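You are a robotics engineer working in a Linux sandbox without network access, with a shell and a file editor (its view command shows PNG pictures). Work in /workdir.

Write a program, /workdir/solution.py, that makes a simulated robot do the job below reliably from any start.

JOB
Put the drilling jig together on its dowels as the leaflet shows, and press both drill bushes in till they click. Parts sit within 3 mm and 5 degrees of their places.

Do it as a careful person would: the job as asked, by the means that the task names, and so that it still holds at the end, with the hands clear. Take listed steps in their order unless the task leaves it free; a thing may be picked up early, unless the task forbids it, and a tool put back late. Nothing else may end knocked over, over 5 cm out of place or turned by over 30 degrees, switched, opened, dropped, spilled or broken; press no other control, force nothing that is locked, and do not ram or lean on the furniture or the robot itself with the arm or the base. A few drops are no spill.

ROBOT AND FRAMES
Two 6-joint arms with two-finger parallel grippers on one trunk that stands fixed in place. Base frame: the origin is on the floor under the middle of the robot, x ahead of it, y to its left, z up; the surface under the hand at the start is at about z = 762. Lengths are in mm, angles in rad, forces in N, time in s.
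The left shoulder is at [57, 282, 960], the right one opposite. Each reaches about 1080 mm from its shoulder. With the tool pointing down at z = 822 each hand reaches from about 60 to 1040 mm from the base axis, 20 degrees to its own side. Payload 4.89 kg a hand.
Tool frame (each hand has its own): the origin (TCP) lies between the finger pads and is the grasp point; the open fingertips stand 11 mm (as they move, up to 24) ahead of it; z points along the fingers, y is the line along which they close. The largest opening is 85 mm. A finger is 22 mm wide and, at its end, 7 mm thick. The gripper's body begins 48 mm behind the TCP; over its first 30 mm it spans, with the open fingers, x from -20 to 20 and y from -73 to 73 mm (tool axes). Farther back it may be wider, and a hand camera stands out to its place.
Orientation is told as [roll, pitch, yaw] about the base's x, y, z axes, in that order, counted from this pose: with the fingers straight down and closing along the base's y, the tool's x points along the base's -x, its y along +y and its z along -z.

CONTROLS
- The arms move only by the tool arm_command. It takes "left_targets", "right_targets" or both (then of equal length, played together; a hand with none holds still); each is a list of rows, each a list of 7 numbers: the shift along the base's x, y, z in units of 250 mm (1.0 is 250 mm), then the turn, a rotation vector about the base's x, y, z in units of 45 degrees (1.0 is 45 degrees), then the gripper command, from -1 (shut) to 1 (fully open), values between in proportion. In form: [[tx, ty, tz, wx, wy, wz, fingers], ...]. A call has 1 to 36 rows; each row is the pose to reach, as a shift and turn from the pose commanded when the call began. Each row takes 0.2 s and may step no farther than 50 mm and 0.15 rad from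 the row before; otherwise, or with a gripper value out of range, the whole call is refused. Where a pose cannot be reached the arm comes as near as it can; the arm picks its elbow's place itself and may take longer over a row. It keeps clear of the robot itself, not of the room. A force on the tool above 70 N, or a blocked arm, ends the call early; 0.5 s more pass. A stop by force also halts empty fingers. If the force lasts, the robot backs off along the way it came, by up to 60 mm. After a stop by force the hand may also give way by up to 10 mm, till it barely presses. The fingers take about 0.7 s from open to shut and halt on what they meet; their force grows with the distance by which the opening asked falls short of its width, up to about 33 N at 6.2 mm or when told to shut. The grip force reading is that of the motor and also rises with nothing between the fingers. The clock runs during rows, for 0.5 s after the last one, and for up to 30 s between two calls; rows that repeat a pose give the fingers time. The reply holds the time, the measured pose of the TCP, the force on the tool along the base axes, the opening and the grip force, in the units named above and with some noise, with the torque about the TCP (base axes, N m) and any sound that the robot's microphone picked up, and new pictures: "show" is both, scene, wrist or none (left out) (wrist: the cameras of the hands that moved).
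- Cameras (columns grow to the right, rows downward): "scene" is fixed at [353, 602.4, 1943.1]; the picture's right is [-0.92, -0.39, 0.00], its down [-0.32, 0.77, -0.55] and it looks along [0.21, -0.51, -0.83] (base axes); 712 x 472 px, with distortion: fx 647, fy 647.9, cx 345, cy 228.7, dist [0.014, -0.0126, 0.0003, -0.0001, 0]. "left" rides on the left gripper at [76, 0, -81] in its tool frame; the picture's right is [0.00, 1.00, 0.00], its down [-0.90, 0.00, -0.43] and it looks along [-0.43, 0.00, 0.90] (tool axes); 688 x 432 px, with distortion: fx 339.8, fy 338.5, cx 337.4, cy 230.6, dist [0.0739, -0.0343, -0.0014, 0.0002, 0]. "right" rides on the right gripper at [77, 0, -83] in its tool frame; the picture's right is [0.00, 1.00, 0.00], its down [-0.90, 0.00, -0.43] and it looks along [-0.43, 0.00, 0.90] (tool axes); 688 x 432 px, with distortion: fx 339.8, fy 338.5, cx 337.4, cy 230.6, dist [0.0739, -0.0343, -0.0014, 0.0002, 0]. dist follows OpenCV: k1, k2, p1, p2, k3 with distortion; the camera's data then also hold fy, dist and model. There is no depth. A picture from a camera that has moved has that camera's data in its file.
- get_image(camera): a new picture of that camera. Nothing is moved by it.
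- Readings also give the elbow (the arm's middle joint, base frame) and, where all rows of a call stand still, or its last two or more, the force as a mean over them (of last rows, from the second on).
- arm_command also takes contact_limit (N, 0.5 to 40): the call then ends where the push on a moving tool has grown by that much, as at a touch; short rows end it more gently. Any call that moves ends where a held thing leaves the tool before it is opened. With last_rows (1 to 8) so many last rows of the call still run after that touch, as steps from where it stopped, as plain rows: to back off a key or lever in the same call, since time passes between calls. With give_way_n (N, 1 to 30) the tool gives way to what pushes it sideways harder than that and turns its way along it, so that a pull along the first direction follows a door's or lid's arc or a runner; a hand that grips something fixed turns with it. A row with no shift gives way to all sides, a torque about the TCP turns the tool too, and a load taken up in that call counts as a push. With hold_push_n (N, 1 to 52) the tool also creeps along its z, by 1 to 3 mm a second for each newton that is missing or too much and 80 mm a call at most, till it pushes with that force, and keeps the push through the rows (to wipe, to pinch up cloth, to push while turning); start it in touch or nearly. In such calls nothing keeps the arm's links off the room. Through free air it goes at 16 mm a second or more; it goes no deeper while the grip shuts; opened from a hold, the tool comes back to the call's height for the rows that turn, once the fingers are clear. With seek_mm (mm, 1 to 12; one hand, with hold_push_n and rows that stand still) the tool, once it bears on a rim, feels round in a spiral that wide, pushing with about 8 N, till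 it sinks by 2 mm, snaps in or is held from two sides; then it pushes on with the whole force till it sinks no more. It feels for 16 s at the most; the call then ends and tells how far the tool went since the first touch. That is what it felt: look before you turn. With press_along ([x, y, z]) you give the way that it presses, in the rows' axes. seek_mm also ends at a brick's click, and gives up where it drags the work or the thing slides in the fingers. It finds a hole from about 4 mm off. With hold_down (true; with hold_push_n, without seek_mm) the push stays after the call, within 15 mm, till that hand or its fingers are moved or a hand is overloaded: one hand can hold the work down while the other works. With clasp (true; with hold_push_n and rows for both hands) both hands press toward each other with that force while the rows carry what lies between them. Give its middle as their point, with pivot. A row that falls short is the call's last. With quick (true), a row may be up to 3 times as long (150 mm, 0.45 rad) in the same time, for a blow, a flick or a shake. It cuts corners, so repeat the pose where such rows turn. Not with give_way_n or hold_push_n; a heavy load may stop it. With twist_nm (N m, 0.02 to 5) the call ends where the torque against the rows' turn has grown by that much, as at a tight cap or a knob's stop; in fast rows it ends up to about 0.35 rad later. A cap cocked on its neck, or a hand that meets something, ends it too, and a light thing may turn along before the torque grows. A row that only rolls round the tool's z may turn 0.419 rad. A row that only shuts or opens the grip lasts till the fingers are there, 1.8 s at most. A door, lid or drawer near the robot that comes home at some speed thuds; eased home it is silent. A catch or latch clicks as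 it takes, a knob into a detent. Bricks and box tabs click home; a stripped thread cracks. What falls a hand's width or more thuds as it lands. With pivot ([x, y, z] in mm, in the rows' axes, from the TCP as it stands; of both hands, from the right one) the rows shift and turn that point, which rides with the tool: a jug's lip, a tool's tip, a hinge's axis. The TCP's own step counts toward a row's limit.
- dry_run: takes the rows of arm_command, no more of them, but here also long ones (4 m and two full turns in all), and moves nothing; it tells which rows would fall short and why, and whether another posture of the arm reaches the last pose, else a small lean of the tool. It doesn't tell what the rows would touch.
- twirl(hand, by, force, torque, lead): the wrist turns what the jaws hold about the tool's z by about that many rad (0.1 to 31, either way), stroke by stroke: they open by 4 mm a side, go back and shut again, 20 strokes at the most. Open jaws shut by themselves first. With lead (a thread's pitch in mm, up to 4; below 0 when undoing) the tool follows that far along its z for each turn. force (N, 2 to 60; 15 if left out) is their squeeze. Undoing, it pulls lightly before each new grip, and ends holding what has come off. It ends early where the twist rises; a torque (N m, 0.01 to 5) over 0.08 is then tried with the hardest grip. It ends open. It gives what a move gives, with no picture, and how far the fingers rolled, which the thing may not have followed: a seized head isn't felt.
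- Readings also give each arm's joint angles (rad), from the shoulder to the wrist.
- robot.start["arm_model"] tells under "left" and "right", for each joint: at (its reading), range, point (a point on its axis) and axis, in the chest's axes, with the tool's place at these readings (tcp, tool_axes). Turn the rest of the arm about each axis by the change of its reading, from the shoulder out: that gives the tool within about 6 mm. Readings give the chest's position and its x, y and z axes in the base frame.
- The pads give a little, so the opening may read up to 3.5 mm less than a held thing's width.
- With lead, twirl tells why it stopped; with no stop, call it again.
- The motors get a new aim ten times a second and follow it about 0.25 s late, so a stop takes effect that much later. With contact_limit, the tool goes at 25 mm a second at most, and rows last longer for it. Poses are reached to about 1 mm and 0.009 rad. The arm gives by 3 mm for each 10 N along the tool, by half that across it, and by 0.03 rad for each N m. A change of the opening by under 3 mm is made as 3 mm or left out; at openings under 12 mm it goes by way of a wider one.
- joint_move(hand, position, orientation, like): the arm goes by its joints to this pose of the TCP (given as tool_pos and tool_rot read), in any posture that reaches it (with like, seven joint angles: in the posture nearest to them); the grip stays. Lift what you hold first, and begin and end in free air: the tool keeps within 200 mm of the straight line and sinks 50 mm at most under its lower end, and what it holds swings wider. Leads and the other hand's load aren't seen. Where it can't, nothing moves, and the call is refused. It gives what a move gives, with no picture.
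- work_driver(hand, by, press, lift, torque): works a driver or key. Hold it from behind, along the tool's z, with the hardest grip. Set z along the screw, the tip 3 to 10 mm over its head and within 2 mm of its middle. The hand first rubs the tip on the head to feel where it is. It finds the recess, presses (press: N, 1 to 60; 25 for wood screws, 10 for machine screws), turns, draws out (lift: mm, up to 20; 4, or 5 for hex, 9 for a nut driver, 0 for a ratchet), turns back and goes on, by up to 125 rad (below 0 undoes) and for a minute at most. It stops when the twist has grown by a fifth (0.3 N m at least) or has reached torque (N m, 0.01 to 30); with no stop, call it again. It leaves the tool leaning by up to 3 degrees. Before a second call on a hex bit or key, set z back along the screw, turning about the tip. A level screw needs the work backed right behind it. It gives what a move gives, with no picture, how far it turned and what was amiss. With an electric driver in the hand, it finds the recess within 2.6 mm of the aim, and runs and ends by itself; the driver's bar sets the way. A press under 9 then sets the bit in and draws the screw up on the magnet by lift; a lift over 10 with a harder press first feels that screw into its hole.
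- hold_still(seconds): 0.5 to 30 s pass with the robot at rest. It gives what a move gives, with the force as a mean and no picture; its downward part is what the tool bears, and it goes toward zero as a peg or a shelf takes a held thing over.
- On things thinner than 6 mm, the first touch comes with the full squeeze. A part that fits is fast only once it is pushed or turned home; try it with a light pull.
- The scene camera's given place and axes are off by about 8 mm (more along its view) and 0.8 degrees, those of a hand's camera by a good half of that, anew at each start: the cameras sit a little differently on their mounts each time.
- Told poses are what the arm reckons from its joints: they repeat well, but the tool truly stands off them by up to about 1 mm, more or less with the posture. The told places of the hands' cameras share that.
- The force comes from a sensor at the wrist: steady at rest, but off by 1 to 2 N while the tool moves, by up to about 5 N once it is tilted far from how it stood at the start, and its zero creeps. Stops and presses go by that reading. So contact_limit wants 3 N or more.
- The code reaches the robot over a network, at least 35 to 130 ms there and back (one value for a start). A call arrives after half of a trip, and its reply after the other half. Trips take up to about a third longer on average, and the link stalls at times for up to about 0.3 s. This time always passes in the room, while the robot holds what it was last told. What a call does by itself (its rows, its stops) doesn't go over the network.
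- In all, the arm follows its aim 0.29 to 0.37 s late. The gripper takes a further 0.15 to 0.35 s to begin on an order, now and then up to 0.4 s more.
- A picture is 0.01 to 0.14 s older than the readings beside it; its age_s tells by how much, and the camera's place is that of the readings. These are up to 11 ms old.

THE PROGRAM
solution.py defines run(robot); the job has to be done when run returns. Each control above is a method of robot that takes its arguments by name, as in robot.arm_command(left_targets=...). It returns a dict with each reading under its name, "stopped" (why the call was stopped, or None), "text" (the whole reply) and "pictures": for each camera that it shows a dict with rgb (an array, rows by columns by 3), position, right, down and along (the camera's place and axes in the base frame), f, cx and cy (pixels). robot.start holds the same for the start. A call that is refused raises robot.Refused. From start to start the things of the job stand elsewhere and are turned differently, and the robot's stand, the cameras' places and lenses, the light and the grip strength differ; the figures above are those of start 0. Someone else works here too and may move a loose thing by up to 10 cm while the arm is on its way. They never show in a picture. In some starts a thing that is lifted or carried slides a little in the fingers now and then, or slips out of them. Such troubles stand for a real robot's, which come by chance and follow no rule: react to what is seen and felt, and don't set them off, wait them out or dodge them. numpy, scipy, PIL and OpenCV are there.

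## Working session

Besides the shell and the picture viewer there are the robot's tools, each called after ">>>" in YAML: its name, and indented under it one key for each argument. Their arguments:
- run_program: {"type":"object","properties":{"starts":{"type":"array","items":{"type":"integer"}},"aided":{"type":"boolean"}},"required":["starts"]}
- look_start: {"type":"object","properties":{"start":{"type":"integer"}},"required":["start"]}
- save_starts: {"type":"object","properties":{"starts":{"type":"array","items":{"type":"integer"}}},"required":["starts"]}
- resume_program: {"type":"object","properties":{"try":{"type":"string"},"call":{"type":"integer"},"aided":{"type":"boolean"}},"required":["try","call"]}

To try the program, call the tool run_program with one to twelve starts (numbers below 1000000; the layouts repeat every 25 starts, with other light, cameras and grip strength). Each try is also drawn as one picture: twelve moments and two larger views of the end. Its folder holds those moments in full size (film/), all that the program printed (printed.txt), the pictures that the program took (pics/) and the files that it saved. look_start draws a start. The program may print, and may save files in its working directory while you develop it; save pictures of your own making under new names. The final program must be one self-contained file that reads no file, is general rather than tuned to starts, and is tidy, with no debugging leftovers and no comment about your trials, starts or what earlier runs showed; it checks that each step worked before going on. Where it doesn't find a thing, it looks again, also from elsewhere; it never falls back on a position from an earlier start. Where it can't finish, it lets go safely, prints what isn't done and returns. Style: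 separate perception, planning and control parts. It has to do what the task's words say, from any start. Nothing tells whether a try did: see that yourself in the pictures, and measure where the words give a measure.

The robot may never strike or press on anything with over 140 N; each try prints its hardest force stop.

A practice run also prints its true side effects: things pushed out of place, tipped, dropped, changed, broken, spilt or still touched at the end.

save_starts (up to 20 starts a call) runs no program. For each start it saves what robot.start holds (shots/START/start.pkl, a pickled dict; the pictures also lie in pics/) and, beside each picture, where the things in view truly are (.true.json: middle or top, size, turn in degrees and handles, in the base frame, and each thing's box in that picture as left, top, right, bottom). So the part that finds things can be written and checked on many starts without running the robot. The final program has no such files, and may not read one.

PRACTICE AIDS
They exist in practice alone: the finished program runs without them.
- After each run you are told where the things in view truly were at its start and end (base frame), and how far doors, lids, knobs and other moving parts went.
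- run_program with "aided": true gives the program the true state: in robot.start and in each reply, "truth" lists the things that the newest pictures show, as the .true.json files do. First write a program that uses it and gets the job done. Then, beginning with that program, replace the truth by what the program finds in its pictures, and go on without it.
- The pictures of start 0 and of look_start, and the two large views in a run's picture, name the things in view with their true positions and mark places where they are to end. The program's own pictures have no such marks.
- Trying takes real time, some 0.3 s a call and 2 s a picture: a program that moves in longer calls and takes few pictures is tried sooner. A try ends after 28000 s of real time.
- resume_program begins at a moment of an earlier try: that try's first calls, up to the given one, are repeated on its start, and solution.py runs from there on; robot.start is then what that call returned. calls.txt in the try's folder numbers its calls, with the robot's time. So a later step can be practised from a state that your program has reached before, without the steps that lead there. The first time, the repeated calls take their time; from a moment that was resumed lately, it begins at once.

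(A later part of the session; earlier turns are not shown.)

```bash
cd /workdir; cat dev/p60_job.py; cat tmp/g0.py tmp/g3.py tmp/g7.py
```

```text
# ======================================================================================
# The job
# ======================================================================================

SURE, LIKELY = 0.56, 0.34  # the merits from which on a sighting is believed: at once, and when nothing better shows
STILL_THERE = 0.33  # the support from which on a known part is believed to lie where it was
TRIES_PER_STEP = 14
# How the left hand's camera looks; the right one mirrors it. At the base: y, distance, yaw, lean and opening.
CALIBRATION_LOOKS = [(20, 215, 0, 0, OPEN), (50, 185, 0, 0, 42), (40, 220, 80, 0, OPEN), (30, 210, -60, -20, 60)]
# Over its half of the bench: x, y and yaw.
NEAR_TARGETS = [(100, 60, 0), (95, 260, -15), (-90, 260, 15), (-110, 60, 0)]
FAR_TARGETS = [(-260, 100, 0), (-250, 360, 15), (-40, 430, 0), (190, 370, -30)]


class Job(Hands):
    """Finds the things, and works through the leaflet's steps."""

    def __init__(self, robot):
        super().__init__(robot)
        self.robot = robot
        self.first_views, self.first_bench = [], Bench()  # the bench as it was before the work began
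        self.troubled = False

    # ---- getting ready

    def begin(self):
        """Finds the jig, how the cameras sit on the hands, and the parts."""
        self.find_workplace()
        views = []
        for arm in self.arms:
            self.calibrate(arm)
            views += self.survey(arm, NEAR_TARGETS)
        self.take_stock(views, SURE)
        self.search_widely(views, [FAR_TARGETS])
        self.first_views, self.unseen = views, []
        self.first_bench.parts = [copy.copy(part) for part in self.bench.parts]

    def find_workplace(self):
        """Lays the work frame roughly onto the jig. While the board doesn't show, the hands' cameras look about."""
        pictures = list(self.robot.start["pictures"].values())
        looks = itertools.product((-35, 35), self.arms)
        while (rough := find_board([View(picture, told_place(picture)) for picture in pictures])) is None:
            yaw, arm = next(looks, (None, None))
            if arm is None:
                raise Trouble("the board isn't to be seen")
            self.check(arm.follow(pose(arm.aim[:3, 3], tool_axes(rad(yaw * arm.sign), rad(15)))))
            pictures.append(arm.picture()[0])
        for arm in self.arms:
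            arm.kinematics.origin = rough
        self.busy = list(self.arms)

    def calibrate(self, arm):
        """Looks at the base from several sides; if it shows in too few pictures, also from farther back and ahead."""
        pictures, found = [], []
        for x in (0, -60, 60):
            for y, distance, yaw, lean, opening in CALIBRATION_LOOKS:
                arm.opening = opening
                if picture := self.picture_of(arm, (x, y, 0), distance, arm.sign * yaw, lean):
                    pictures.append(picture)
                    view = arm.view_of(*picture)
                    if (base := find_base(view, 0)) is not None:
                        found.append((view, base))
            log('  calibration views',len(found))  #D
            if len(found) >= 3:
                arm.set_calibration(*calibrate(*zip(*found), arm.mount))
                arm.cast = colour_cast([arm.view_of(*picture) for picture in pictures])
                return
        raise Trouble("the jig's base isn't to be seen")

    # ---- finding the parts

    def views_of(self, arm, targets, distance):
        """Views of the targets (x, y, yaw) that the hand can get to."""
        arm.opening = OPEN
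        pictures = [self.picture_of(arm, (x, y, -20), distance, yaw) for x, y, yaw in targets]
        views = [arm.view_of(*picture) for picture in pictures if picture]
        [keep('survey',v,items=[]) for v in views]  #D
        return views

    def survey(self, arm, targets, turned=0):
        return self.views_of(arm, [(x, arm.sign * y, arm.sign * (yaw + turned)) for x, y, yaw in targets], 300)

    def nearest_arm(self, point):
        """The hand that is out, unless the point is well on the other's side."""
        def effort(arm):
            return np.linalg.norm((arm.kinematics.shoulder - point)[:2]) - 120 * (arm in self.busy)

        return min(self.arms, key=effort)

    def look_round(self, point, turned=0):
        """Views of a point from three sides; from farther off if something tall stands there."""
        arm, targets = self.nearest_arm(point), [(*point[:2], yaw + turned) for yaw in (-60, 0, 60)]
        return self.views_of(arm, targets, 230) or self.views_of(arm, targets, 420)

    def check_stock(self, views):
        """Corrects the places of the loose parts, and forgets those that the views show empty."""
        for part in self.bench.known():
            others, inside = self.bench.blocks(part), carry(part.place, part.kind.core)
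            if sum(view.shows(inside, others).mean() > 0.7 for view in views) > 1:
                seen = sighting(views, part.kind, part.place, others, 1.5, level=True)
                part.place = seen.place if seen.merit > LIKELY and seen.support > 0.45 else None
                log('  stock',part.kind.name,round(seen.support,2),round(seen.merit,2),seen.place[:3,3].round())  #D

    def is_clutter(self, kind, seen):
        """Whether the first views show the same as a sighting, though no such part lay there."""
        bench = self.first_bench
        return (all(np.linalg.norm((part.place - seen.place)[:3, 3]) > kind.radius for part in bench.known(kind))
                and sighting(self.first_views, kind, seen.place, bench.blocks(), 1.5).merit > 0.75 * seen.merit)

    def take_stock(self, views, least, middle=np.zeros(3), reach=1000.0):
        """Looks in the views for the parts that aren't known, and believes sightings from a least merit on."""
        for kind, group in itertools.groupby(self.bench.missing(), lambda part: part.kind):
            parts = list(group)
            found = [(seen.merit + 0.15, seen) for seen in find_seated(views, self.bench, parts[0])
                     if seen.merit > LIKELY + 0.04]
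            found += [(seen.merit, seen) for seen in find_resting(views, self.bench, parts[0], middle, reach)
                      if seen.merit > least and not self.is_clutter(kind, seen)]
            for _, seen in sorted(found, key=lambda ranked: -ranked[0]):
                if parts and self.bench.has_room(kind, seen.place) and not self.bench.proved_empty(seen.place):
                    parts.pop(0).place = seen.place
                    log('  spot',kind.name,round(seen.merit,2),seen.place[:3,3].round(),seen.place[:3,2].round(1))  #D

    def search_widely(self, views, areas, turned=0):
        """Adds views of more and more of the bench till all parts are known."""
        for targets in areas:
            if self.bench.missing():
                for arm in sorted(self.arms, key=lambda arm: arm not in self.busy):
                    views += self.survey(arm, targets, turned)
                self.take_stock(views, SURE)
        self.take_stock(views, LIKELY)

    def search(self, tries):
        """Finds out how things stand: round where the work went on, and then farther off if a part is missing."""
        turned = 25 * (tries % 3 - 1)
        views = self.look_round(self.focus, turned)
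        self.find_jig(views)
        self.check_stock(views)
        self.take_stock(views, SURE, self.focus, 190)
        self.search_widely(views, [NEAR_TARGETS, FAR_TARGETS], turned)

    # ---- the steps

    def choose(self, step):
        """The best route and first move for a step. A part that has fallen onto the jig is taken first."""
        kind, base = STEPS[step][0], BASE.at(self.bench.base)[0]
        parts = self.bench.known(kind)
        if not parts:
            raise Trouble(f"no {kind.name} is to be seen")
        fallen = [part for part in parts if base.distance(part.place[:3, 3] * (1, 1, 0)) < 5]
        if fallen and (plan := plan_step(self.bench, self.reaches, fallen, step))[1].cost < np.inf:
            return plan
        return plan_step(self.bench, self.reaches, parts, step)

    def bring(self, step, tries):
        """Brings a part into the step's seat, or at least a stage nearer to it."""
        route, move = self.choose(step)
        level = np.abs(route.part.place[2, :3]).max() > 0.99
        awkward = level and move.skew and move.width > 40 and tries < 4  # tipped fingers don't square up so wide a part
        if move.cost == np.inf or awkward or self.bench.failures_at(route.part.place) > 2:
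            self.check_stock(self.look_round(route.part.place[:3, 3]))
            if route.part.place is not None:
                self.drag(route.part)
            self.troubled = True
            return
        self.take(route, move, STILL_THERE - tries / 60)
        for search_width in (2, 4):
            move, views = self.hover(-tries / 2)
            if not move.home:
                self.set_down()
                return
            if self.load.support < 0.45 - tries / 20:
                raise Trouble(f"the {route.part.kind.name} doesn't sit in the fingers as it should")
            if self.insert(step, move, views, search_width):
                return
        raise Trouble(f"the {route.part.kind.name} doesn't go in")

    def finish(self, part, step, clicked):
        """Presses a seated part home and checks by a picture that it is in its place."""
        arm = self.nearest_arm(part.place[:3, 3])
        if self.press(arm, part, step, clicked):
            views = [arm.look()]
            self.find_jig(views)
            goal = self.bench.goal(step)
            fit = self.fit_in_jig(views, part, goal)
            log(f'   check {fit.support:.2f} n {fit.count}',offset(goal,fit.place)*DEG,truth_error(arm,part.kind,goal)); keep('check',views[0],items=[(part.kind.name,fit.place)])  #D
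            if fit.support > 0.55 and np.linalg.norm(offset(goal, fit.place)[:3]) < 2.8:
                part.place, part.step = fit.place, step
                return
        part.place = None
        raise Trouble(f"the {part.kind.name} isn't home")

    def put_away(self):
        """Sets down what the hand holds, on a free spot if it can get to one, and else where it is."""
        try:
            if self.load:
                self.hover(np.inf)
        except Trouble as trouble:
            print(f"While a part was put away, {trouble}.")
        if self.load:
            self.set_down()

    def do_step(self, step):
        """Works at a step till it is done."""
        for tries in range(TRIES_PER_STEP):
            log(f'STEP {step} try {tries} t {self.robot.now:.0f} call {self.robot.calls}'); snapshot(self,step,tries)  #D
            try:
                if self.troubled or not self.bench.known(STEPS[step][0]):
                    self.put_away()
                    self.search(tries)
                self.troubled, clicks = False, self.clicks
                if self.bench.seated(step) is None:
                    self.bring(step, tries)
                if part := self.bench.seated(step):
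                    self.finish(part, step, self.clicks > clicks)
                    return
            except Trouble as trouble:
                print(f"Step {step + 1}: {trouble}.")
                log('TROUBLE',trouble)  #D
                self.troubled = True
        raise Trouble(f"step {step + 1} can't be done")

    def inspect(self):
        """Looks over the finished jig, and opens anew the step of any part that should show and doesn't."""
        views = self.look_round(carry(self.bench.base, POCKETS[1] / 2))
        self.find_jig(views)
        for part in self.bench.placed():
            fit = self.fit_in_jig(views, part, part.place)
            log(f'   final {part.step} {fit.support:.2f} n {fit.count}',offset(self.bench.goal(part.step),fit.place)[:3])  #D
            if fit.count > 40 and fit.support < 0.3:
                part.place = part.step = None

    def work(self):
        """Does the steps in their order, and once more those that the look at the end opens anew."""
        for _ in range(2):
            if self.bench.open_steps():
                for step in self.bench.open_steps():
                    self.do_step(step)
                self.inspect()

    def leave(self):
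        """Lets go of what is held, and takes the hands away."""
        for action in (self.put_away, *(functools.partial(self.park, arm) for arm in self.arms)):
            try:
                action()
            except Trouble as trouble:
                print(f"While the hands were taken away, {trouble}.")


def run(robot):
    """Does the job, takes the hands away, and prints how the job stands."""
    job = Job(robot)
    try:
        job.begin()
        job.work()
    except Exception as error:  # whatever the cause, the hands still have to let go and get clear
        print(f"Giving up: {error}.")
        log('GAVE UP',traceback.format_exc())  #D
    job.leave()
    undone = [f"step {step + 1} ({STEPS[step][0].name})" for step in job.bench.open_steps()]
    print("Not done: " + ", ".join(undone) + "." if undone else "The jig is put together.")
exec(open('/workdir/tmp/lib.py').read())
S=pickle.loads(pickle.load(open('/workdir/runs/031_start770424/snaps.pkl','rb'))[13,0])
def pic(path):
    j=json.load(open(path[:-4]+'.json')); j['rgb']=cv2.imread(path)[:,:,::-1].copy(); return j
def view_from(path,S=S):
    side=path.split('_')[-1][:-4]; a,k=S['arms'][side=='right']
    p=pic(path)
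    p0=pic(glob.glob(path.rsplit('/',1)[0]+f'/000_{side}.png')[0]) if 0 else None
    told=told_place(p)@inverse(MOUNT0[side])
    return View(p,a['mount'],inverse(k['origin'])@told@a['gripper'],85.2,a['cast'])
MOUNT0={}
_L=[x for x in all_pickles('/workdir/runs/031_start770424/views.pkl') if x['tag']=='survey']
for side,x in (('left',_L[0]),('right',_L[4])):
    for p in sorted(glob.glob(f'/workdir/runs/031_start770424/pics/*_{side}.png'))[:14]:
        q=pic(p)
        if np.abs(q['rgb'].astype(int)-x['raw']).mean()<2:
            a,k=S['arms'][side=='right']; MOUNT0[side]=inverse(k['origin']@x['tool']@inverse(a['gripper']))@told_place(q)
D='/workdir/runs/030_start770424/pics/'
def V(*ns): return [view_from(glob.glob(D+f'{n:03}_*.png')[0]) for n in ns]
exec(open('/workdir/tmp/g0.py').read())
def bench13():
    B=Bench(); B.base=S['base']
    for p,(pl,st) in zip(B.parts,S['parts']): p.place,p.step=(pl,st) if st is not None else (None,None)
    return B
if __name__=='__main__':
  B=bench13(); part=B.missing()[0]
  for ns in [(392,394,396),(392,394,396,398,400,402,404,407,410,412,414),(434,436,438),(434,436,438,440,442,444,446)]:
    vs=V(*ns); t=time.time()
    F=sorted(find_resting(vs,B,part,np.zeros(3) if len(ns)>3 else np.array([175,-148,0]),1000 if len(ns)>3 else 190),key=lambda s:-s.merit)
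    print(ns,f'{time.time()-t:.1f}s')
    for s in F[:5]: print(f'  {s.merit:.2f} {s.support:.2f}',s.place[:3,3].round(1),s.place[:3,2].round(2))
src=open('/workdir/tmp/g3.py').read(); exec(src[:src.index("if __name__")])
B=bench13(); part=B.missing()[0]
R=[]
for a,k in S['arms']:
    K=Kinematics.__new__(Kinematics); K.__dict__.update(k); R.append(K)
for pos,ax in [((199,-194,-21.5),(-.58,0,-.82)),((198.5,-191,-22.5),(-.58,0,-.82)),((199,-100,-22),(-.58,0,-.82)),((197,-100,-21),(.6,0,.8)),((197,-100,-23),(-.6,0,.8)),((197,-100,-24),(0,1,0)),((197,-100,-24),(0,.97,.25)),((197,-100,-22),(0,0,-1)),((196,-100,-23),(.7,0,-.7))]:
    part.place=pose(pos,frame(ax,X if ax[1] or ax[2] else Y)); t=time.time()
    r,m=plan_step(B,R,[part],13); d=plan_drag(B,R,part)
    print(pos,ax,f'room {B.terrain(part).room(part.place[None],BUSH.skin,0)[0]:.1f} cost {m.cost:.2f} hand {m.hand} w {m.width}',m.tool[:3,2].round(2),m.tool[:3,1].round(2),'drag',d and d[2].round(),f'{time.time()-t:.1f}s')
print(len(grasps_of(BUSH).costs))
```

```bash
cd /workdir; cat dev/p50_skills.py; cat dev/xlib.py; cat tmp/resume.py
```

```text
# ======================================================================================
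# Control: looking, taking, inserting and pressing
# ======================================================================================

GRIP_PUSH, TIP_PUSH = 20.0, 55.0  # the hardest push on a part that is held, and with the shut fingertips
# Where a part is tried on its dowels, one after the other: off the aim along it, across it, and by a twist.
PECKS = sorted(itertools.product((0, 1.4, -1.4, 2.8, -2.8), (0, 1.4, -1.4, 2.8, -2.8), (0, 0.016, -0.016)),
               key=lambda peck: np.linalg.norm(np.multiply(peck, (0.77, 1, 120))))[:35]
PECK_RISES = (4.5, 4.5, 2, -0.5, -2.5, -4.5, -4.5, -4.5)  # its heights over their tips, row by row


@dataclass
class Load:
    """The part in a hand."""

    arm: Arm
    route: Route
    held: np.ndarray     # its pose in the tool's frame
    width: float
    sinking: np.ndarray  # the way down in the tool's frame, as it was taken up
    support: float = 0   # how well the last pictures bear out its pose

    @property
    def part(self):
        return self.route.part

    @property
    def place(self):
        return self.arm.pose @ self.held


class Hands:
    """Works with one arm at a time, while the other waits out of the way."""

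    def __init__(self, robot):
        self.arms = [Arm(robot, side) for side in ("left", "right")]
        self.reaches = [arm.kinematics for arm in self.arms]
        self.bench = Bench()
        self.unseen = [box_between((-250, -420, BENCH_LEVEL), (200, 400, 40))]  # where anything may lie
        self.busy = []  # the arms that aren't parked
        self.load = None
        self.focus = np.zeros(3)  # where the work is going on

    @property
    def clicks(self):
        return sum(arm.clicks for arm in self.arms)

    def terrain(self):
        return Terrain(self.bench.blocks() + self.unseen)

    # ---- moving about

    def park(self, arm):
        if arm in self.busy:
            self.swing(arm, arm.kinematics.parked())
            self.busy.remove(arm)

    def travel(self, arm, target):
        for other in self.arms:
            if other is not arm:
                self.park(other)
        self.busy = [arm]
        self.swing(arm, target)

    def way_to(self, arm, target):
        load = self.load and carry(self.load.held, self.load.part.kind.skin)
        gap = self.load.width if self.load else arm.opening
        return plan_way(self.terrain(), arm.kinematics, arm.aim, target, gap, load)

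    def swing(self, arm, target):
        """Moves through free air. A hand that is hemmed in feels its way up first."""
        for _ in range(3):
            if legs := self.way_to(arm, target):
                return self.check(arm.play(legs))
            log('   HEMMED',arm.aim[:3,3],target[:3,3])  #D
            if self.way_to(arm, arm.kinematics.parked()):
                break
            arm.shift(unit(Z - arm.aim[:3, 2]) * 30, contact_limit=8)
        raise Trouble(f"there is no free way for the {arm.side} hand")

    def check(self, stopped=None):
        """Raises Trouble if the part has left the fingers, or a move through free air was stopped."""
        if self.load and self.load.arm.gap < self.load.width - 5:
            load, self.load = self.load, None
            self.focus = load.place[:3, 3]
            raise Trouble(f"the {load.part.kind.name} slipped out of the fingers")
        if stopped:
            raise Trouble(f"a move was stopped ({stopped})")

    def picture_of(self, arm, target, distance, yaw=0.0, lean=0.0):
        """Takes a picture of a point with a hand's camera; None if the hand can't get there."""
        tool = plan_view(self.terrain(), arm.kinematics, arm.mount, np.float64(target), distance, rad(yaw), rad(lean))
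        if tool is None:
            return None
        self.travel(arm, tool)
        return arm.picture()

    def find_jig(self, views):
        """Corrects the jig's pose; tells how far it has moved."""
        others = [block for part in self.bench.known() for block in part.kind.shape.at(part.place)]
        others += self.load.part.kind.shape.at(self.load.place) if self.load else []
        fit, before = fit_jig(views, self.bench, others), self.bench.base
        log(f'   jig sup {fit.support:.2f} n {fit.count}',offset(self.bench.base,fit.place)*DEG); keep('jig',views[-1],items=[(self.bench.jig(),fit.place)])  #D
        if fit.support > 0.4:
            self.bench.move_base(pose(fit.place[:3, 3], turn(Z * turn_of(fit.place[:3, :3])[2])))
        return np.abs(carry(self.bench.base, HOLES) - carry(before, HOLES)).max()

    def fit_in_jig(self, views, part, near):
        """The fit of a part that is thought to sit at a pose in the jig."""
        sway = 1.0 / part.kind.radius
        belief = Belief(near, (0.8, 0.8, 0.3, sway, sway, sway))
        return fit_shape(views, part.kind.shape, belief, (5, 3, 2), self.bench.blocks(part))

    # ---- taking a part

    def take(self, route, move, least_support):
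        """Takes a last look at a part, grasps it and lifts it."""
        arm, part, kind = self.arms[move.hand], route.part, route.part.kind
        self.focus = part.place[:3, 3]
        arm.opening = opening_for(move.width, move.skew)
        if not self.way_to(arm, backed(move.tool, STAND_OFF)):
            self.bench.failed.append((self.focus, move.tool, False))
        self.travel(arm, backed(move.tool, STAND_OFF))
        view = arm.look()
        seen = sighting([view], kind, move.place, self.bench.blocks(part), 1.5)
        log(f'  take {kind.name} {arm.side} lean {np.degrees(np.arccos(min(1,-move.tool[2,2]))):.0f} skew {move.skew} w {move.width:.0f} cost {move.cost:.1f} sup {seen.support:.2f} merit {seen.merit:.2f}',offset(move.place,seen.place)*DEG,'at',move.place[:3,3].round(),truth_error(arm,kind,seen.place)); keep('take',view,items=[(kind.name,seen.place)])  #D
        if seen.support < least_support or np.linalg.norm((seen.place - move.place)[:3, 3]) > 6:
            part.place = None
            raise Trouble(f"the {kind.name} isn't where it was")
        part.place, tool = seen.place, seen.place @ inverse(move.place) @ move.tool
        self.check(arm.follow(backed(tool, 36)))
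        if arm.follow(tool, contact_limit=8) and np.linalg.norm(offset(arm.pose, tool)[:3]) > 2.5:
            log('   met',offset(tool,arm.pose)*DEG,arm.force)  #D
            self.bench.failed.append((self.focus, tool, False))
            arm.follow(backed(tool, STAND_OFF))
            raise Trouble(f"the fingers met something on their way to the {kind.name}")
        arm.set_opening(SHUT)
        log('   gap',arm.gap,'F',arm.force,'off',offset(tool,arm.pose)*DEG)  #D
        if not -4 < arm.gap - move.width < 2.5 + 20 * abs(move.skew):
            self.bench.failed.append((self.focus, tool, arm.gap < 3))
            part.place = part.place if arm.gap > 3 else None
            self.let_go(arm, max(arm.gap, move.width))
            raise Trouble(f"the fingers didn't close on the {kind.name} as they should")
        closing = np.eye(3)[np.abs((inverse(move.place) @ move.tool)[:3, 1]).argmax()]
        held = squared_in_fingers(kind, inverse(arm.pose) @ part.place, closing)
        self.load, part.place = Load(arm, route, held, move.width, -arm.pose[2, :3]), None
        self.check(arm.shift(Z * 36, pace=8))

    def let_go(self, arm, width):
        if self.load:
            self.load.part.place, self.load = self.load.place, None
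        arm.set_opening(opening_for(width))
        arm.follow(backed(arm.aim, STAND_OFF))

    def drag(self, part):
        """Draws a part that can't be grasped into the open, with the shut fingertips on its top."""
        self.focus = part.place[:3, 3]
        plan = plan_drag(self.bench, self.reaches, part)
        if plan is None:
            raise Trouble(f"the {part.kind.name} can't be grasped where it lies")
        hand, tool, way = plan
        arm = self.arms[hand]
        arm.opening = SHUT
        self.travel(arm, shifted(tool, Z * 24))
        log('  drag',part.kind.name,arm.side,way,truth_error(arm,part.kind,part.place))  #D
        if arm.shift(-Z * 30, pace=2, contact_limit=4):
            arm.shift(way, pace=3, hold_push_n=6, press_along=[0, 0, -1])
        log('   dragged',arm.force,said(arm),truth_error(arm,part.kind,part.place))  #D
        part.place = None
        arm.shift(Z * 40)

    # ---- putting it down

    def hover(self, bias):
        """Carries the part to just above where it is best put down; returns that move and views from there."""
        load, arm, kind = self.load, self.load.arm, self.load.part.kind
        for _ in range(4):
            for move in itertools.islice(load.route.putting(self.arms.index(arm), load.held, load.width, bias), 6):
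                above = shifted(move.tool, Z * (kind.depth * move.home + 7))
                if self.way_to(arm, shifted(above, Z * 20)):
                    break
            else:
                raise Trouble(f"the {kind.name} can't be put anywhere as it is held")
            self.travel(arm, shifted(above, Z * 20))
            self.focus, views = move.place[:3, 3], [arm.look()]
            touched = arm.follow(above, contact_limit=6)
            self.check()
            views.append(arm.look())
            fit = fit_held(views, kind, load.held, load.sinking)
            log(f'   held sup {fit.support:.2f} n {fit.count}',np.r_[fit.place[:3,3]-load.held[:3,3],turn_of(fit.place[:3,:3]@load.held[:3,:3].T)[1]*57.3],truth_error(arm,kind,views[-1].tool@fit.place),'TOUCHED' if touched else '',f'home {move.home} lean {np.degrees(np.arccos(min(1,-move.tool[2,2]))):.0f}'); [keep('held',v,items=[(kind.name,v.tool@fit.place)],before=load.held,sinking=load.sinking) for v in views]  #D
            slid = np.abs(carry(fit.place, kind.core) - carry(load.held, kind.core)).max()
            load.held, load.support = fit.place, fit.support
            if slid < 2.5 and not (touched and move.home):
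                return move, views
            self.check(arm.shift(Z * 20))
        raise Trouble(f"the {kind.name} can't be brought to its place")

    def set_down(self):
        """Lowers the part till it stands on something, and lets go."""
        load, arm = self.load, self.load.arm
        arm.zero = arm.force
        for _ in range(6):
            if arm.shift(-Z * 50, pace=2, contact_limit=4):
                break
        arm.ease()
        log('   set at',load.place[:3,3],load.place[:3,2],arm.force,truth_error(arm,load.part.kind,load.place))  #D
        self.focus = load.place[:3, 3]
        self.let_go(arm, load.width)
        place = load.part.place
        sunk = -self.bench.terrain(load.part).room(place[None], load.part.kind.skin, 0)[0]
        load.part.place = shifted(place, Z * sunk) if abs(sunk) < 3 else None

    def peck(self, goal):
        """Tries a drilled part on the tips of its dowels, afresh at spot after spot; False if it doesn't go over them.

        Dowels sway along with a part that is rubbed on them, and a pushed long bar tips in the fingers and wedges.
        """
        load, arm = self.load, self.load.arm
        for along, across, twist in PECKS:
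            spot = nudged(goal, np.r_[along, across, 0, 0, 0, twist])
            tool = shifted(spot, Z * load.part.kind.depth) @ inverse(load.held)
            arm.command([shifted(tool, Z * rise) for rise in PECK_RISES], touching=True)
            log(f'   peck {along} {across} {twist}',(load.place-goal)[:3,3],arm.force-arm.zero)  #D
            self.check()
            if (arm.force - arm.zero)[2] < 2.2:
                return True
            arm.command([shifted(tool, Z * PECK_RISES[0])] * 2, touching=True)
        return False

    def sink(self, goal, search_width):
        """Lowers the part into its seat, feeling round for it if it stands on the rim; False if it doesn't enter."""
        load, arm, kind = self.load, self.load.arm, self.load.part.kind

        def height():
            return (load.place - goal)[2, 3]

        def entered():
            return height() < kind.depth - (2 if kind.round else 2.5)

        for force in (12, 18):
            for rise in (7, 4.5):
                arm.follow(shifted(goal @ inverse(load.held), Z * (kind.depth + rise)))
            arm.zero = arm.force
            log('   aligned',np.r_[load.place[:3,3]-goal[:3,3],turn_of(load.place[:3,:3]@goal[:3,:3].T)]*DEG)  #D
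            if kind in DRILLED and force == 12 and not self.peck(goal):
                if kind is FENCE:
                    return False
                continue
            arm.shift(-Z * (height() + 3), pace=2, contact_limit=force - 3)
            log(f'   down h {height():.1f}',load.place[:2,3]-goal[:2,3],'F',arm.force,said(arm),truth_error(arm,kind,goal))  #D
            if kind is STOP and entered() and height() > 20:  # it has caught on the end of the fence or of the guide
                arm.shift(3 * Z + 1.8 * self.bench.base[:3, 1])
                arm.shift(-Z * (height() + 3), pace=2, contact_limit=force - 3)
                log(f'   again h {height():.1f}',load.place[:2,3]-goal[:2,3],'F',arm.force,said(arm),truth_error(arm,kind,goal))  #D
            if not entered():
                arm.seek(force, search_width)
                log(f'   SEEK h {height():.1f}',load.place[:2,3]-goal[:2,3],'F',arm.force,said(arm),truth_error(arm,kind,goal))  #D
            self.check()
            if entered():
                return True
            arm.shift(Z * 7)
        return False

    def insert(self, step, move, views, search_width):
        """Brings the part into its seat, as far as it goes while the fingers hold it; False if it doesn't enter."""
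        load, arm, kind = self.load, self.load.arm, self.load.part.kind
        if self.find_jig(views) > 5:
            return False
        if kind is BUSH:
            bridge = next(part for part in self.bench.parts if part.kind is BRIDGE)
            bridge.place = self.fit_in_jig(views, bridge, bridge.place).place
        goal = nearest_equal(kind, self.bench.entry(step), move.place)
        if not self.sink(goal, search_width):
            return False
        if (left := (load.place - goal)[2, 3]) > 1.2:
            arm.push(goal @ inverse(load.held) if kind is DOWEL else shifted(arm.pose, -Z * left), GRIP_PUSH)
            log(f'   more h {(load.place-goal)[2,3]:.1f}',load.place[:2,3]-goal[:2,3],'F',arm.force,said(arm),truth_error(arm,kind,goal))  #D
        arm.ease()
        place = shifted(self.bench.goal(step), Z * max((load.place - goal)[2, 3], 0))
        self.let_go(arm, load.width)
        load.part.place = place
        return True

    def press(self, arm, part, step, clicked):
        """Feels with the shut fingertips how high a seated part stands, and presses it home; False if it stays up."""
        kind, goal = part.kind, self.bench.goal(step)
        self.focus = goal[:3, 3]
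        top = Z * kind.skin[:, 2].max()
        home = plan_press(self.bench.terrain(part), arm.kinematics, carry(goal, top), arm.pose)
        if home is None:
            raise Trouble(f"the {kind.name} can't be reached to press it")
        touch = shifted(home, carry(nearest_equal(kind, part.place, goal), top) - carry(goal, top))
        arm.opening = SHUT
        clicks = arm.clicks  #D
        self.travel(arm, shifted(touch, Z * 24))
        arm.zero = arm.force

        def height():
            return (arm.pose - home)[2, 3]

        if not arm.follow(shifted(touch, Z * 3), contact_limit=6):
            arm.shift(-Z * (height() + 6), pace=2, contact_limit=6)
        log(f'   press 8 h {height():.1f}',(arm.pose-home)[:2,3],'F',arm.force,said(arm),truth_error(arm,kind,goal))  #D
        if kind is BUSH and not clicked and height() > -3:
            arm.push(shifted(home, -Z * 3), TIP_PUSH)
            log(f'   press 55 h {height():.1f}',(arm.pose-home)[:2,3],'clicks',arm.clicks-clicks,truth_error(arm,kind,goal))  #D
        elif height() > 1.2:
            arm.push(shifted(home, Z * 0.3), TIP_PUSH)
            log(f'   press 55 h {height():.1f}',(arm.pose-home)[:2,3],truth_error(arm,kind,goal))  #D
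        left = height()
        part.place = shifted(goal, Z * max(left, 0))
        arm.shift(Z * 14, pace=10)
        arm.opening = 50
        arm.shift(Z * 35)
        return abs(left) < 1.5


import pickle,time,traceback
np.set_printoptions(precision=1,suppress=True,linewidth=200,floatmode='fixed')
LOG=open('log.txt','w'); DEG=np.array([1,1,1,57.3,57.3,57.3])
def log(*a): print(*a,file=LOG); LOG.flush()
SAVED=open('views.pkl','wb'); import resource
def keep(tag,view,**kw):
    kw['items']=[((a.blocks and [(b.place,b.half,b.round) for b in a.blocks],a.edges) if isinstance(a,Shape) else a,p) for a,p in kw.get('items',[])]
    pickle.dump(dict(tag=tag,raw=view.raw,focal=view.focal,centre=view.centre,lens=view.lens,tool=view.tool,place=view.place,gap=view.gap,cast=view.cast,**kw),SAVED); SAVED.flush()
def said(arm):
    L=[l for l in arm.reading['text'].splitlines() if not l.startswith(('left_','right_','chest','time_s','left joints','right joints','hardest'))]
    return ' '.join('LIM' if 'as much as was asked' in l else 'went'+l.split('touch:')[1] if 'first touch:' in l else l.split('): ')[-1].split(';')[0][:90] for l in L)
def truth_error(arm,kind,place):
    """true place less the given one, both relative to the base as this arm has it"""
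    T=arm.robot.truth
    if not T: return ''
    o=arm.robot.base
    c=[t for t in T if t['name'].endswith(kind.name)]
    if not c or o is None: return ''
    p=carry(inverse(JOB[0].bench.base),place[:3,3]); R=turn(-Z*rad(o[1]+90))
    t=min(c,key=lambda t:np.linalg.norm(R@(t['centre']-o[0])-p))
    return f"TRUE{R@(t['centre']-o[0])-p} T{t['tilt']}"
JOB=[]; SNAPS={}; RESUME=None
def snapshot(job,step,tries):
    troubled=job.troubled
    P=job.bench.parts; L=job.load
    SNAPS[step,tries]=pickle.dumps(dict(call=job.robot.calls,step=step,tries=tries,troubled=troubled,base=job.bench.base,focus=job.focus,busy=[job.arms.index(a) for a in job.busy],
        parts=[(p.place,p.step) for p in P],first=[p.place for p in job.first_bench.parts],tbase=job.robot.base,failed=job.bench.failed,
        load=L and (job.arms.index(L.arm),P.index(L.part),L.held,L.width,L.sinking),
        arms=[({k:v for k,v in a.__dict__.items() if k not in('robot','kinematics','reading')},a.kinematics.__dict__) for a in job.arms]))
    pickle.dump(SNAPS,open('snaps.pkl','wb'))
def thaw(d):
    v=View.__new__(View); v.__dict__.update(d); v.raw=cv2.imdecode(d['raw'],1); v.size=np.array(v.raw.shape[1::-1]); v.eye=v.place[:3,3]
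    v.fingers=[b.moved(v.tool) for b in finger_blocks(v.gap)]; return v
def restore(robot,S):
    job=Job.__new__(Job); JOB.append(job); job.robot=robot; job.arms=[]; robot.calls=S['call']; robot.base=robot.base or S['tbase']
    for a,k in S['arms']:
        arm=Arm.__new__(Arm); arm.__dict__.update(a); arm.robot=robot; arm.sign=1 if arm.side=='left' else -1; arm.reading=robot.start; arm.kinematics=Kinematics.__new__(Kinematics); arm.kinematics.__dict__.update(k); job.arms.append(arm)
    job.reaches=[a.kinematics for a in job.arms]; job.bench=Bench(); job.bench.base=S['base']; job.first_bench=Bench(); job.unseen=[]; job.troubled=S['troubled']; job.bench.failed=S.get('failed',[]); job.focus=S['focus']; job.busy=[job.arms[i] for i in S['busy']]
    for p,q,(pl,st),f in zip(job.bench.parts,job.first_bench.parts,S['parts'],S['first']): p.place,p.step,q.place=pl,st,f
    job.first_views=[thaw(d) for d in S.get('views',[])]; L=S['load']
    job.load=L and Load(job.arms[L[0]],Route(job.bench,job.reaches,job.bench.parts[L[1]],S['step']),*L[2:])
    return job
class Spy:
    def __init__(s,r): s.r=r; s.start=r.start; s.Refused=r.Refused; s.now=0; s.truth=None; s.base=None; s.calls=-1; s.note(r.start)
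    def note(s,x):
        s.now=x.get('time_s',s.now); s.calls+=1
        for l in x.get('text','').splitlines():
            if 'hardest press' in l and l!=s.__dict__.get('hard'): s.hard=l; log('ARMHIT call',s.calls,l)
            if l.startswith('heard') and 'thud' in l: log('   THUD',l)
        if x.get('truth'):
            s.truth=x['truth']
            for t in s.truth:
                if t['name']=='jig base': s.base=(np.array(t['centre'])+(0,0,12),t['yaw'])
        return x
    def __getattr__(s,k): return lambda **kw: s.note(getattr(s.r,k)(**kw))
_run,_init=run,Job.__init__
def _init2(self,robot): JOB.append(self); _init(self,robot)
Job.__init__=_init2
def run(robot):
    robot=Spy(robot)
    try:
        if RESUME:
            import base64
            S=pickle.loads(base64.b64decode(RESUME)); job=restore(robot,S)
            job.do_step(S['step'])
            if S['more']: job.work(); job.leave()
        else: _run(robot)
        log('END',robot.now)
    except Exception: log(traceback.format_exc())
    finally: log('MEM',resource.getrusage(0).ru_maxrss//1024)
# resume.py RUN STEP TRY [more] : builds solution.py that goes on from that snapshot
import sys,pickle,base64,os,cv2
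run,step,tries=sys.argv[1],int(sys.argv[2]),int(sys.argv[3])
S=pickle.loads(pickle.load(open(f'/workdir/runs/{run}/snaps.pkl','rb'))[step,tries]); S['more']=len(sys.argv)>4
f=open(f'/workdir/runs/{run}/views.pkl','rb'); V=pickle.load(f); V=V[:8] if isinstance(V,list) else [V]+[pickle.load(f) for _ in range(7)]
S['views']=[dict({k:x for k,x in v.items() if k!='rgb'},raw=cv2.imencode('.jpg',v.get('raw',v.get('rgb')),[1,90])[1].ravel()) for v in V] if all(v['tag']=='survey' for v in V) else []
open('/workdir/tmp/res.py','w').write(f"RESUME='{base64.b64encode(pickle.dumps(S)).decode()}'\n")
open('/workdir/tmp/res.py','a').write(open(os.environ['X']).read() if 'X' in os.environ else ''); os.system('/workdir/build.sh dev /workdir/tmp/res.py'); print('call',S['call'])
```

```bash
cd /workdir; cat dev/p32_room.py; cat tmp/lib.py; sed -n 1,80p dev/p34_hold.py
```

```text
class Terrain:
    """The heights of the things on the bench. Whatever is above them may rise freely."""

    LOW, CELLS, CELL = np.array([-640.0, -760.0]), np.array([880, 1216]), 1.25

    def __init__(self, blocks):
        heights = np.full(self.CELLS, BENCH_LEVEL, np.float32)
        for block in blocks:
            reach = np.abs(block.place[:2, :3]) @ block.half
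            first, last = self.cells(block.place[:2, 3] - reach), self.cells(block.place[:2, 3] + reach) + 1
            xs, ys = (self.LOW[i] + np.arange(first[i], last[i]) * self.CELL for i in (0, 1))
            patch = heights[first[0]:last[0], first[1]:last[1]]
            if not block.round and np.abs(block.place[:3, :3].diagonal()).min() > 0.99995:
                np.maximum(patch, block.place[2, 3] + block.half[2], out=patch)
            else:
                sky = np.stack(np.broadcast_arrays(xs[:, None], ys, 1000.0), -1)
                np.maximum(patch, 1000 - block.entry(sky, -Z), out=patch)
        self.maps = {0: np.int16(np.rint(heights * FINE))}

    def cells(self, places):
        return np.clip((places - self.LOW) / self.CELL + 0.5, 0, self.CELLS - 1).astype(int)

    def height(self, points, margin=0.0):
        """The greatest height within the margin round each point."""
        count = int(round(margin / self.CELL))
        if count not in self.maps:
            form = cv2.MORPH_ELLIPSE if 1 < count < 10 else cv2.MORPH_RECT
            self.maps[count] = cv2.dilate(self.maps[0], cv2.getStructuringElement(form, (2 * count + 1,) * 2))
        cells = self.cells(points[..., :2])
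        return self.maps[count][cells[..., 0], cells[..., 1]] / FINE

    def room(self, places, points, margin):
        """For each pose, how high the points that it carries stay above the things."""
        where = carry_all(places, points)
        return (where[..., 2] - self.height(where, margin)).min(1)


@functools.cache
def hand_points(gap):
    """Points all over the fingers' ends, and all over the rest of the hand."""
    fingers = finger_blocks(gap)
    ends = np.vstack([block.skin(4.5) for block in fingers[:2]] + [block.skin(8) for block in fingers[2:4]])
    ends = ends[ends[:, 2] > tip_ahead(gap) - 33]
    corner = (np.abs(ends[:, 0]) > 10) & (ends[:, 2] > tip_ahead(gap) - 1)
    ends[corner, 0] *= 9.5 / 11
    ends[corner, 2] -= 1.5
    rest = [block.skin(15) for block in fingers[4:]] + [block.skin(20) for block in HAND_BODY]
    return ends, np.vstack(rest)


def hand_fits(terrain, tools, gap, spare=0.0):
    """Where the hand keeps clear of the things, with that much to spare."""
    ends, rest = hand_points(round(gap))
    fits = terrain.room(tools, ends, 1.2 + spare) > 0.8 + spare / 3
    fits[fits] = terrain.room(tools[fits], rest, 6 + spare) > 3 + spare
    return fits


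def arm_fits(terrain, kinematics, joints):
    """Where the joints are usable and the arm's links keep clear of the things and of the other arm."""
    fits = kinematics.slack(joints) > 0
    tools, links = kinematics.chain(joints[fits])
    ahead = np.concatenate([links[:, 2:], tools[:, None, :3, 3]], axis=1)
    caps = links[:, 1:] - 25 * unit(ahead - links[:, 1:])  # the wrist's housings stand out behind their joints
    along = [links[:, :-1] * share + links[:, 1:] * (1 - share) for share in (0, 0.33, 0.67)]
    points = np.concatenate(along + [caps], axis=1)
    apart = np.linalg.norm((points - kinematics.parked(other=True)[:3, 3])[..., :2], axis=-1)
    fits[fits] = ((points[..., 2] - terrain.height(points, 60) > 72) & (apart > 260)).all(1)
    return fits


FLOOR_OF_WAYS = 14.0  # above a part that lies on the board, wherever it may have been moved
# How far back and up a hand may go before it swings over.
EXITS = [(0, 0), (0, 30), (0, 60), (25, 60), (50, 20), (60, 110), (110, 40),
         (0, 150), (130, 150), (220, 80), (0, 260), (220, 260)]


def straight_leg(a, b):
    step = offset(a, b)
    count = int(max(np.linalg.norm(step[:3]) / 12, np.linalg.norm(step[3:]) / 0.06)) + 2
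    return np.array([blend(a, b, share) for share in np.linspace(0, 1, count)])


def plan_way(terrain, kinematics, start, end, gap, load=None):
    """Legs of tool poses from start to end that keep clear of the things; None if there are none.

    The hand draws back and up as far as needed, swings over by its joints and comes down again.
    load holds points of the carried thing, in the tool's frame.
    """
    load = Z[None] * tip_ahead(gap) if load is None else load

    def free(tools, spare):
        joints = kinematics.joints(tools)
        return (arm_fits(terrain, kinematics, joints).all() and np.abs(np.diff(joints, axis=0)).max() < 0.6
                and hand_fits(terrain, tools, gap, spare).all()
                and terrain.room(tools, load, 2 + spare).min() > spare * (1 + np.ptp(load) / 250)
                and (spare == 0 or carry_all(tools, load)[..., 2].min() > FLOOR_OF_WAYS))

    def exits(tool):
        backs = unit(np.array([-X, kinematics.shoulder - tool[:3, 3], -tool[:3, 2] - X / 10]) * (1, 1, 0))
        ways = np.unique([Z * up + back * length for back in backs for length, up in EXITS], axis=0)
        legs = [straight_leg(tool, shifted(tool, way)) for way in ways]
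        return [leg for leg in legs
                if free(leg[-1:].repeat(2, 0), 12) and free(leg[min(2, len(leg) - 1):].repeat(2, 0), 0)]

    def length(legs):
        return sum(np.linalg.norm(leg[-1, :3, 3] - leg[0, :3, 3]) for leg in legs)

    def swing(a, b):
        first, last = kinematics.joints([a, b])
        count = int(max(np.abs(last - first).max() / 0.08, np.linalg.norm(a[:3, 3] - b[:3, 3]) / 15)) + 2
        return kinematics.chain(np.linspace(first, last, count))[0]

    if kinematics.slack(kinematics.joints([start, end])).min() > 0:
        direct = swing(start, end)
        if free(direct, 12):
            return [direct]
    pairs = sorted(itertools.product(exits(start), exits(end)), key=length)
    for out, back in pairs[:60] + pairs[60::len(pairs) // 150 + 1]:
        over = swing(out[-1], back[-1])
        if free(over, 12):
            return [leg for leg in (out, over, back[::-1]) if leg is over or length([leg]) > 1]
    return None


def plan_view(terrain, kinematics, mount, target, distance, yaw=0.0, lean=0.0):
    """A tool pose, near to the wished yaw and lean, from which the camera looks at the target; None if there's none."""
    outward = unit((target - kinematics.shoulder) * (1, 1, 0))
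    sight = carry(mount, unit(np.array([0, -0.1, 1])) * distance)
    changes = sorted(itertools.product(range(0, 50, 8), (0, 15, -15, 35, -35, 60, -60)),
                     key=lambda change: change[0] + abs(change[1]) / 2)
    axes = [turn(np.cross(outward, Z) * rad(tilt)) @ tool_axes(yaw + rad(twist), lean) for tilt, twist in changes]
    tools = np.array([pose(target - a @ sight, a) for a in axes])
    joints = kinematics.joints(tools)
    fits = arm_fits(terrain, kinematics, joints) & hand_fits(terrain, tools, OPEN, 20)
    fits &= kinematics.slack(joints) > 0.1
    return tools[fits.argmax()] if fits.any() else None
import glob,pickle,sys,time
for _f in sorted(glob.glob('/workdir/dev/p[0-8]*.py')): exec(compile(open(_f).read(),_f,'exec'))
np.set_printoptions(precision=3,suppress=True,linewidth=170)
def draw(view,items,k=2,crop=None,gamma=.75):
    im=(255*np.clip(view.rgb[:,:,::-1]/255.,0,1)**gamma).astype(np.uint8)
    im=cv2.resize(im,None,fx=k,fy=k,interpolation=cv2.INTER_CUBIC)
    for it in items:
        sh,pl=it[:2]; col=it[2] if len(it)>2 else (0,255,0)
        P=carry(pl,sh.seen_from(carry(inverse(pl),view.eye))[0]) if hasattr(sh,'edges') else carry(pl,sh)
        for u in view.project(P): cv2.circle(im,tuple(((u+.5)*k).astype(int)),1 if k>2 or col[2] else 0,col,-1)
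    if crop is not None:
        c=(view.project(np.array(crop[0],float))*k).astype(int); r=crop[1]*k
        im=cv2.copyMakeBorder(im,2000,2000,2000,2000,0); c+=2000
        im=im[c[1]-r:c[1]+r,c[0]-r:c[0]+r]
    return np.ascontiguousarray(im[::-1,::-1])
def grid(ims,n,path='/workdir/tmp/a.png'):
    ims=list(ims)
    while len(ims)%n: ims.append(ims[0]*0)
    cv2.imwrite(path,np.vstack([np.hstack(ims[i:i+n]) for i in range(0,len(ims),n)]))
def old_views(run,file,calrun):
    out=[]
    for s in pickle.load(open(f'/workdir/runs/{run}/{file}','rb')):
        if isinstance(s,tuple):
            pic=s[0]; side='right' if len(out)<11 else 'left'; gap=85.2
        else: pic,side,gap=s['pic'],s['side'],s['gap']
        m,G,b,M=pickle.load(open(f'/workdir/tmp/mount_{calrun}_{side}.pkl','rb'))
        v=View(pic,inverse(G)@m,told_place(pic)@inverse(M)@G,gap); v.base=b; out.append(v)
    return out
def ortho(v,z,xr,yr,k=4,step=10):
    xs=np.arange(xr[1],xr[0],-1/k); ys=np.arange(yr[1],yr[0],-1/k)
    P=np.stack(np.broadcast_arrays(xs[:,None],ys[None],z),-1)
    im=sample(v.rgb,v.project(carry(v.base,P)))
    im=np.ascontiguousarray((255*(im[:,:,::-1]/255.)**.75).astype(np.uint8))
    for x in range(-400,400,step):
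        for y in range(-500,500,step):
            cv2.circle(im,(int((yr[1]-y)*k),int((xr[1]-x)*k)),2 if x%50==0 and y%50==0 else 1,(255,0,0) if x%50==0 and y%50==0 else (0,0,0),-1)
    return im
def all_pickles(path):
    out=[]; f=open(path,'rb')
    while True:
        try: x=pickle.load(f)
        except Exception: return out
        out+=x if isinstance(x,list) else [x]
def load_views(run):
    out=[]
    for s in all_pickles(f'/workdir/runs/{run}/views.pkl'):
        v=View.__new__(View)
        if 'rgb' in s:
            r=s.pop('rgb'); r=r.astype(np.float32)/(256 if r.dtype==np.uint16 else 1); s['raw']=r+(r-cv2.GaussianBlur(r,(0,0),.7))*1.3
        v.__dict__.update(s); v.size=np.array(v.raw.shape[1::-1]); v.eye=v.place[:3,3]
        v.fingers=[] if v.gap is None else [b.moved(v.tool) for b in finger_blocks(v.gap)]; out.append(v)
    return out
import json
def start_of(s): return pickle.load(open(f'/workdir/shots/{s%25}/start.pkl','rb'))
def truth_of(s):
    seen={}
    for c in ('scene','left','right'):
        for x in json.load(open(f'/workdir/shots/{s%25}/pics/000_{c}.true.json'))['things']: seen[(x['name'],tuple(x['centre']))]=x
    dw=np.array([x['centre'] for x in seen.values() if 'dowel' in x['name']])
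    return np.array([dw[:,0].max(),dw[:,1].max()-280,798]),list(seen.values())
KINDS={k.name:k for k in (PAD,DOWEL,FENCE,GUIDE,STOP,BRIDGE,BUSH)}; KINDS['long dowel']=DOWEL
def true_pose(x,o):
    k=KINDS[x['name']]; c=np.array(x['centre'])-o; yaw=rad(x['yaw']); t=x['tilt']
    if k is BRIDGE: yaw+=np.pi/2
    R=turn(Z*yaw)
    if k.round: R=R@turn(Y*rad(t))
    elif t==90: R=R@ON_SIDE
    elif t:
        n=unit((c-np.clip(c,(-115,-310,-99),(185,310,99))))
        R=turn(np.cross(Z,n)*rad(t))@R
    return k,pose(c,R)
def true_parts(s):
    o,L=truth_of(s); return [true_pose(x,o)+(x['tilt'],) for x in L if x['name'] in KINDS]
DS=[50,51,53,54,55,57,60,63,65,69,72,73]
def survey_views(s):
    V=load_views(f'007_start{s}')
    for k in (0,8):
        for v in V[k:k+8]: v.cast=(0,0)
        c=colour_cast(V[k:k+4])
        for v in V[k:k+8]: v.cast=c; v.__dict__.pop('colours',None)
    return V
def pose_err(k,a,b):
    if k.round:
        d=a[:3,2]@b[:3,2]; ang=np.degrees(np.arccos(np.clip(abs(d) if k.reversible else d,-1,1)))
    else: ang=min(np.degrees(np.linalg.norm(offset(a@S,b)[3:])) for S in k.symmetries)
    return np.linalg.norm(a[:3,3]-b[:3,3]),ang
def items_of(v):
    out=[]
    for a,p in v.items:
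        out.append((KINDS[a].shape if isinstance(a,str) else Shape([Block(*b) for b in a[0]],a[1]),p))
    return out
def tagged(run,tag): return [v for v in load_views(run) if v.tag==tag]
def plot(series,w=1200,h=170,step=.5):
    im=np.full((h,w,3),255,np.uint8); S=np.array(series); lo,hi=S.min()-.1,S.max()+.1
    Y_=lambda v:int((hi-v)/(hi-lo)*(h-1))
    for g in np.arange(np.ceil(lo/step)*step,hi,step): cv2.line(im,(0,Y_(g)),(w,Y_(g)),(215,215,215) if abs(g)>1e-6 else (90,90,90),1)
    for s,c in zip(S,((200,0,0),(0,0,220),(0,150,0))):
        p=np.array([(int(i*(w-1)/(len(s)-1)),Y_(v)) for i,v in enumerate(s)]); cv2.polylines(im,[p],False,c,1,cv2.LINE_AA)
        for q in p: cv2.circle(im,tuple(q),2,c,-1)
    im[-2:]=0; return im


# ======================================================================================
# Planning: how to hold a part, and where to set it down if one grasp won't do
# ======================================================================================

LEEWAY = 9.0      # how much wider than a part the fingers open
STAND_OFF = 50.0  # how far back from a grasp the hand takes its last look
STOP_COST = 2.0   # of setting a part down and taking it up anew, in the terms of all costs below
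PINCH_COST = 8.0  # of a grasp with the very ends of the pads: the last resort for a small part that lies in a corner


@dataclass
class Grasps:
    """Ways to hold a part: the tool's poses in its frame, the gaps of the fingers, and what speaks against each."""

    tools: np.ndarray
    widths: np.ndarray
    costs: np.ndarray


def grasp_cost(kind, tool, width):
    """Grows as the pads' contact gets small or far from the part's middle; infinite if the part is in the way."""
    body, back, tip = kind.shape.blocks[0], inverse(tool), tip_ahead(width)
    half = np.array([3.2, 3.2, body.half[2]]) if kind.round else body.half
    middle = carry(back, body.place[:3, 3])
    patch = np.stack(np.broadcast_arrays(np.arange(-10.5, 11)[:, None], middle[1], tip - 0.5 - np.arange(24)), -1)
    patch = patch[(np.abs(carry(inverse(body.place) @ tool, patch)) < half).all(-1)]
    area = len(patch) * (3 if kind.round else 1)
    skin = carry(back, kind.skin)
    if (area < (30 if kind.round else 100) or (skin[np.abs(skin[:, 0]) < 24, 2] < tip - 52).any()
            or min(block.distance(skin).min() for block in HAND_BODY) < 8):
        return np.inf
    return 70 / min(area, 380) + (np.linalg.norm(patch.mean(0) - middle) / 32) ** 2 + PINCH_COST * (area < 100)


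@functools.cache
def grasps_of(kind):
    """The grasps of a kind, less those that its symmetries give."""
    body, found = kind.shape.blocks[0], []
    for axis in (1, 2) if kind.round else np.flatnonzero(body.half < 32):
        closing, width = np.eye(3)[axis], np.ptp(kind.skin[:, axis]).round()
        short, long = sorted({0, 1, 2} - {axis}, key=lambda i: i if kind.round else body.half[i])
        anchors = np.array([0, 0.3, -0.3, 0.6, -0.6]) * max(body.half[long], 12)
        angles = [0] if kind.round and axis == 2 else range(0, 180 if kind.reversible else 360, 15)
        for angle, anchor, depth in itertools.product(angles, anchors, range(-5, 14, 2)):
            approach = turn(closing * rad(angle)) @ np.eye(3)[short]
            middle = body.place[:3, 3] * (1 - closing) + anchor * np.eye(3)[long]
            tool = pose(middle + (depth - tip_ahead(width)) * approach, frame(approach, np.cross(closing, approach)))
            found.append((tool, width, grasp_cost(kind, tool, width)))
    return Grasps(*map(np.array, zip(*(grasp for grasp in found if grasp[2] < 8 + PINCH_COST * kind.round))))


def backed(tools, distance):
    return tools @ pose(-Z * distance)


def room_costs(terrain, tools, width, opening):
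    """Infinite where the hand can't come in, close and open; above 0 where that is tight."""
    fits = np.ones(len(tools), bool)
    for gap, distance in ((width, 0), (opening, 0), (opening, 20), (opening, STAND_OFF)):
        fits[fits] = hand_fits(terrain, backed(tools[fits], distance), gap)
    costs = np.where(fits, 0.0, np.inf)
    costs[fits] += 0.1 * ~hand_fits(terrain, tools[fits], width, 1.5)
    costs[fits] += 0.3 * ~hand_fits(terrain, tools[fits], opening, 3)
    return costs


def reach_costs(terrain, kinematics, tools, rise):
    """Infinite where the arm can't get to the pose, back from it and up; above 0 near its limits."""
    joints = kinematics.joints(tools)
    fits, slack = arm_fits(terrain, kinematics, joints), kinematics.slack(joints)
    for away in (backed(tools, STAND_OFF), shifted(tools, Z * rise)):
        slack[fits] = np.minimum(slack[fits], kinematics.slack(kinematics.joints(away[fits])))
    return np.where(fits & (slack > 0.03), 0.04 / np.maximum(slack, 0.03) + 0.02 * joints[:, 5] ** 2, np.inf)


@dataclass
class Holds:
    """For each arm and grasp, the best way to hold a part at one place."""
```

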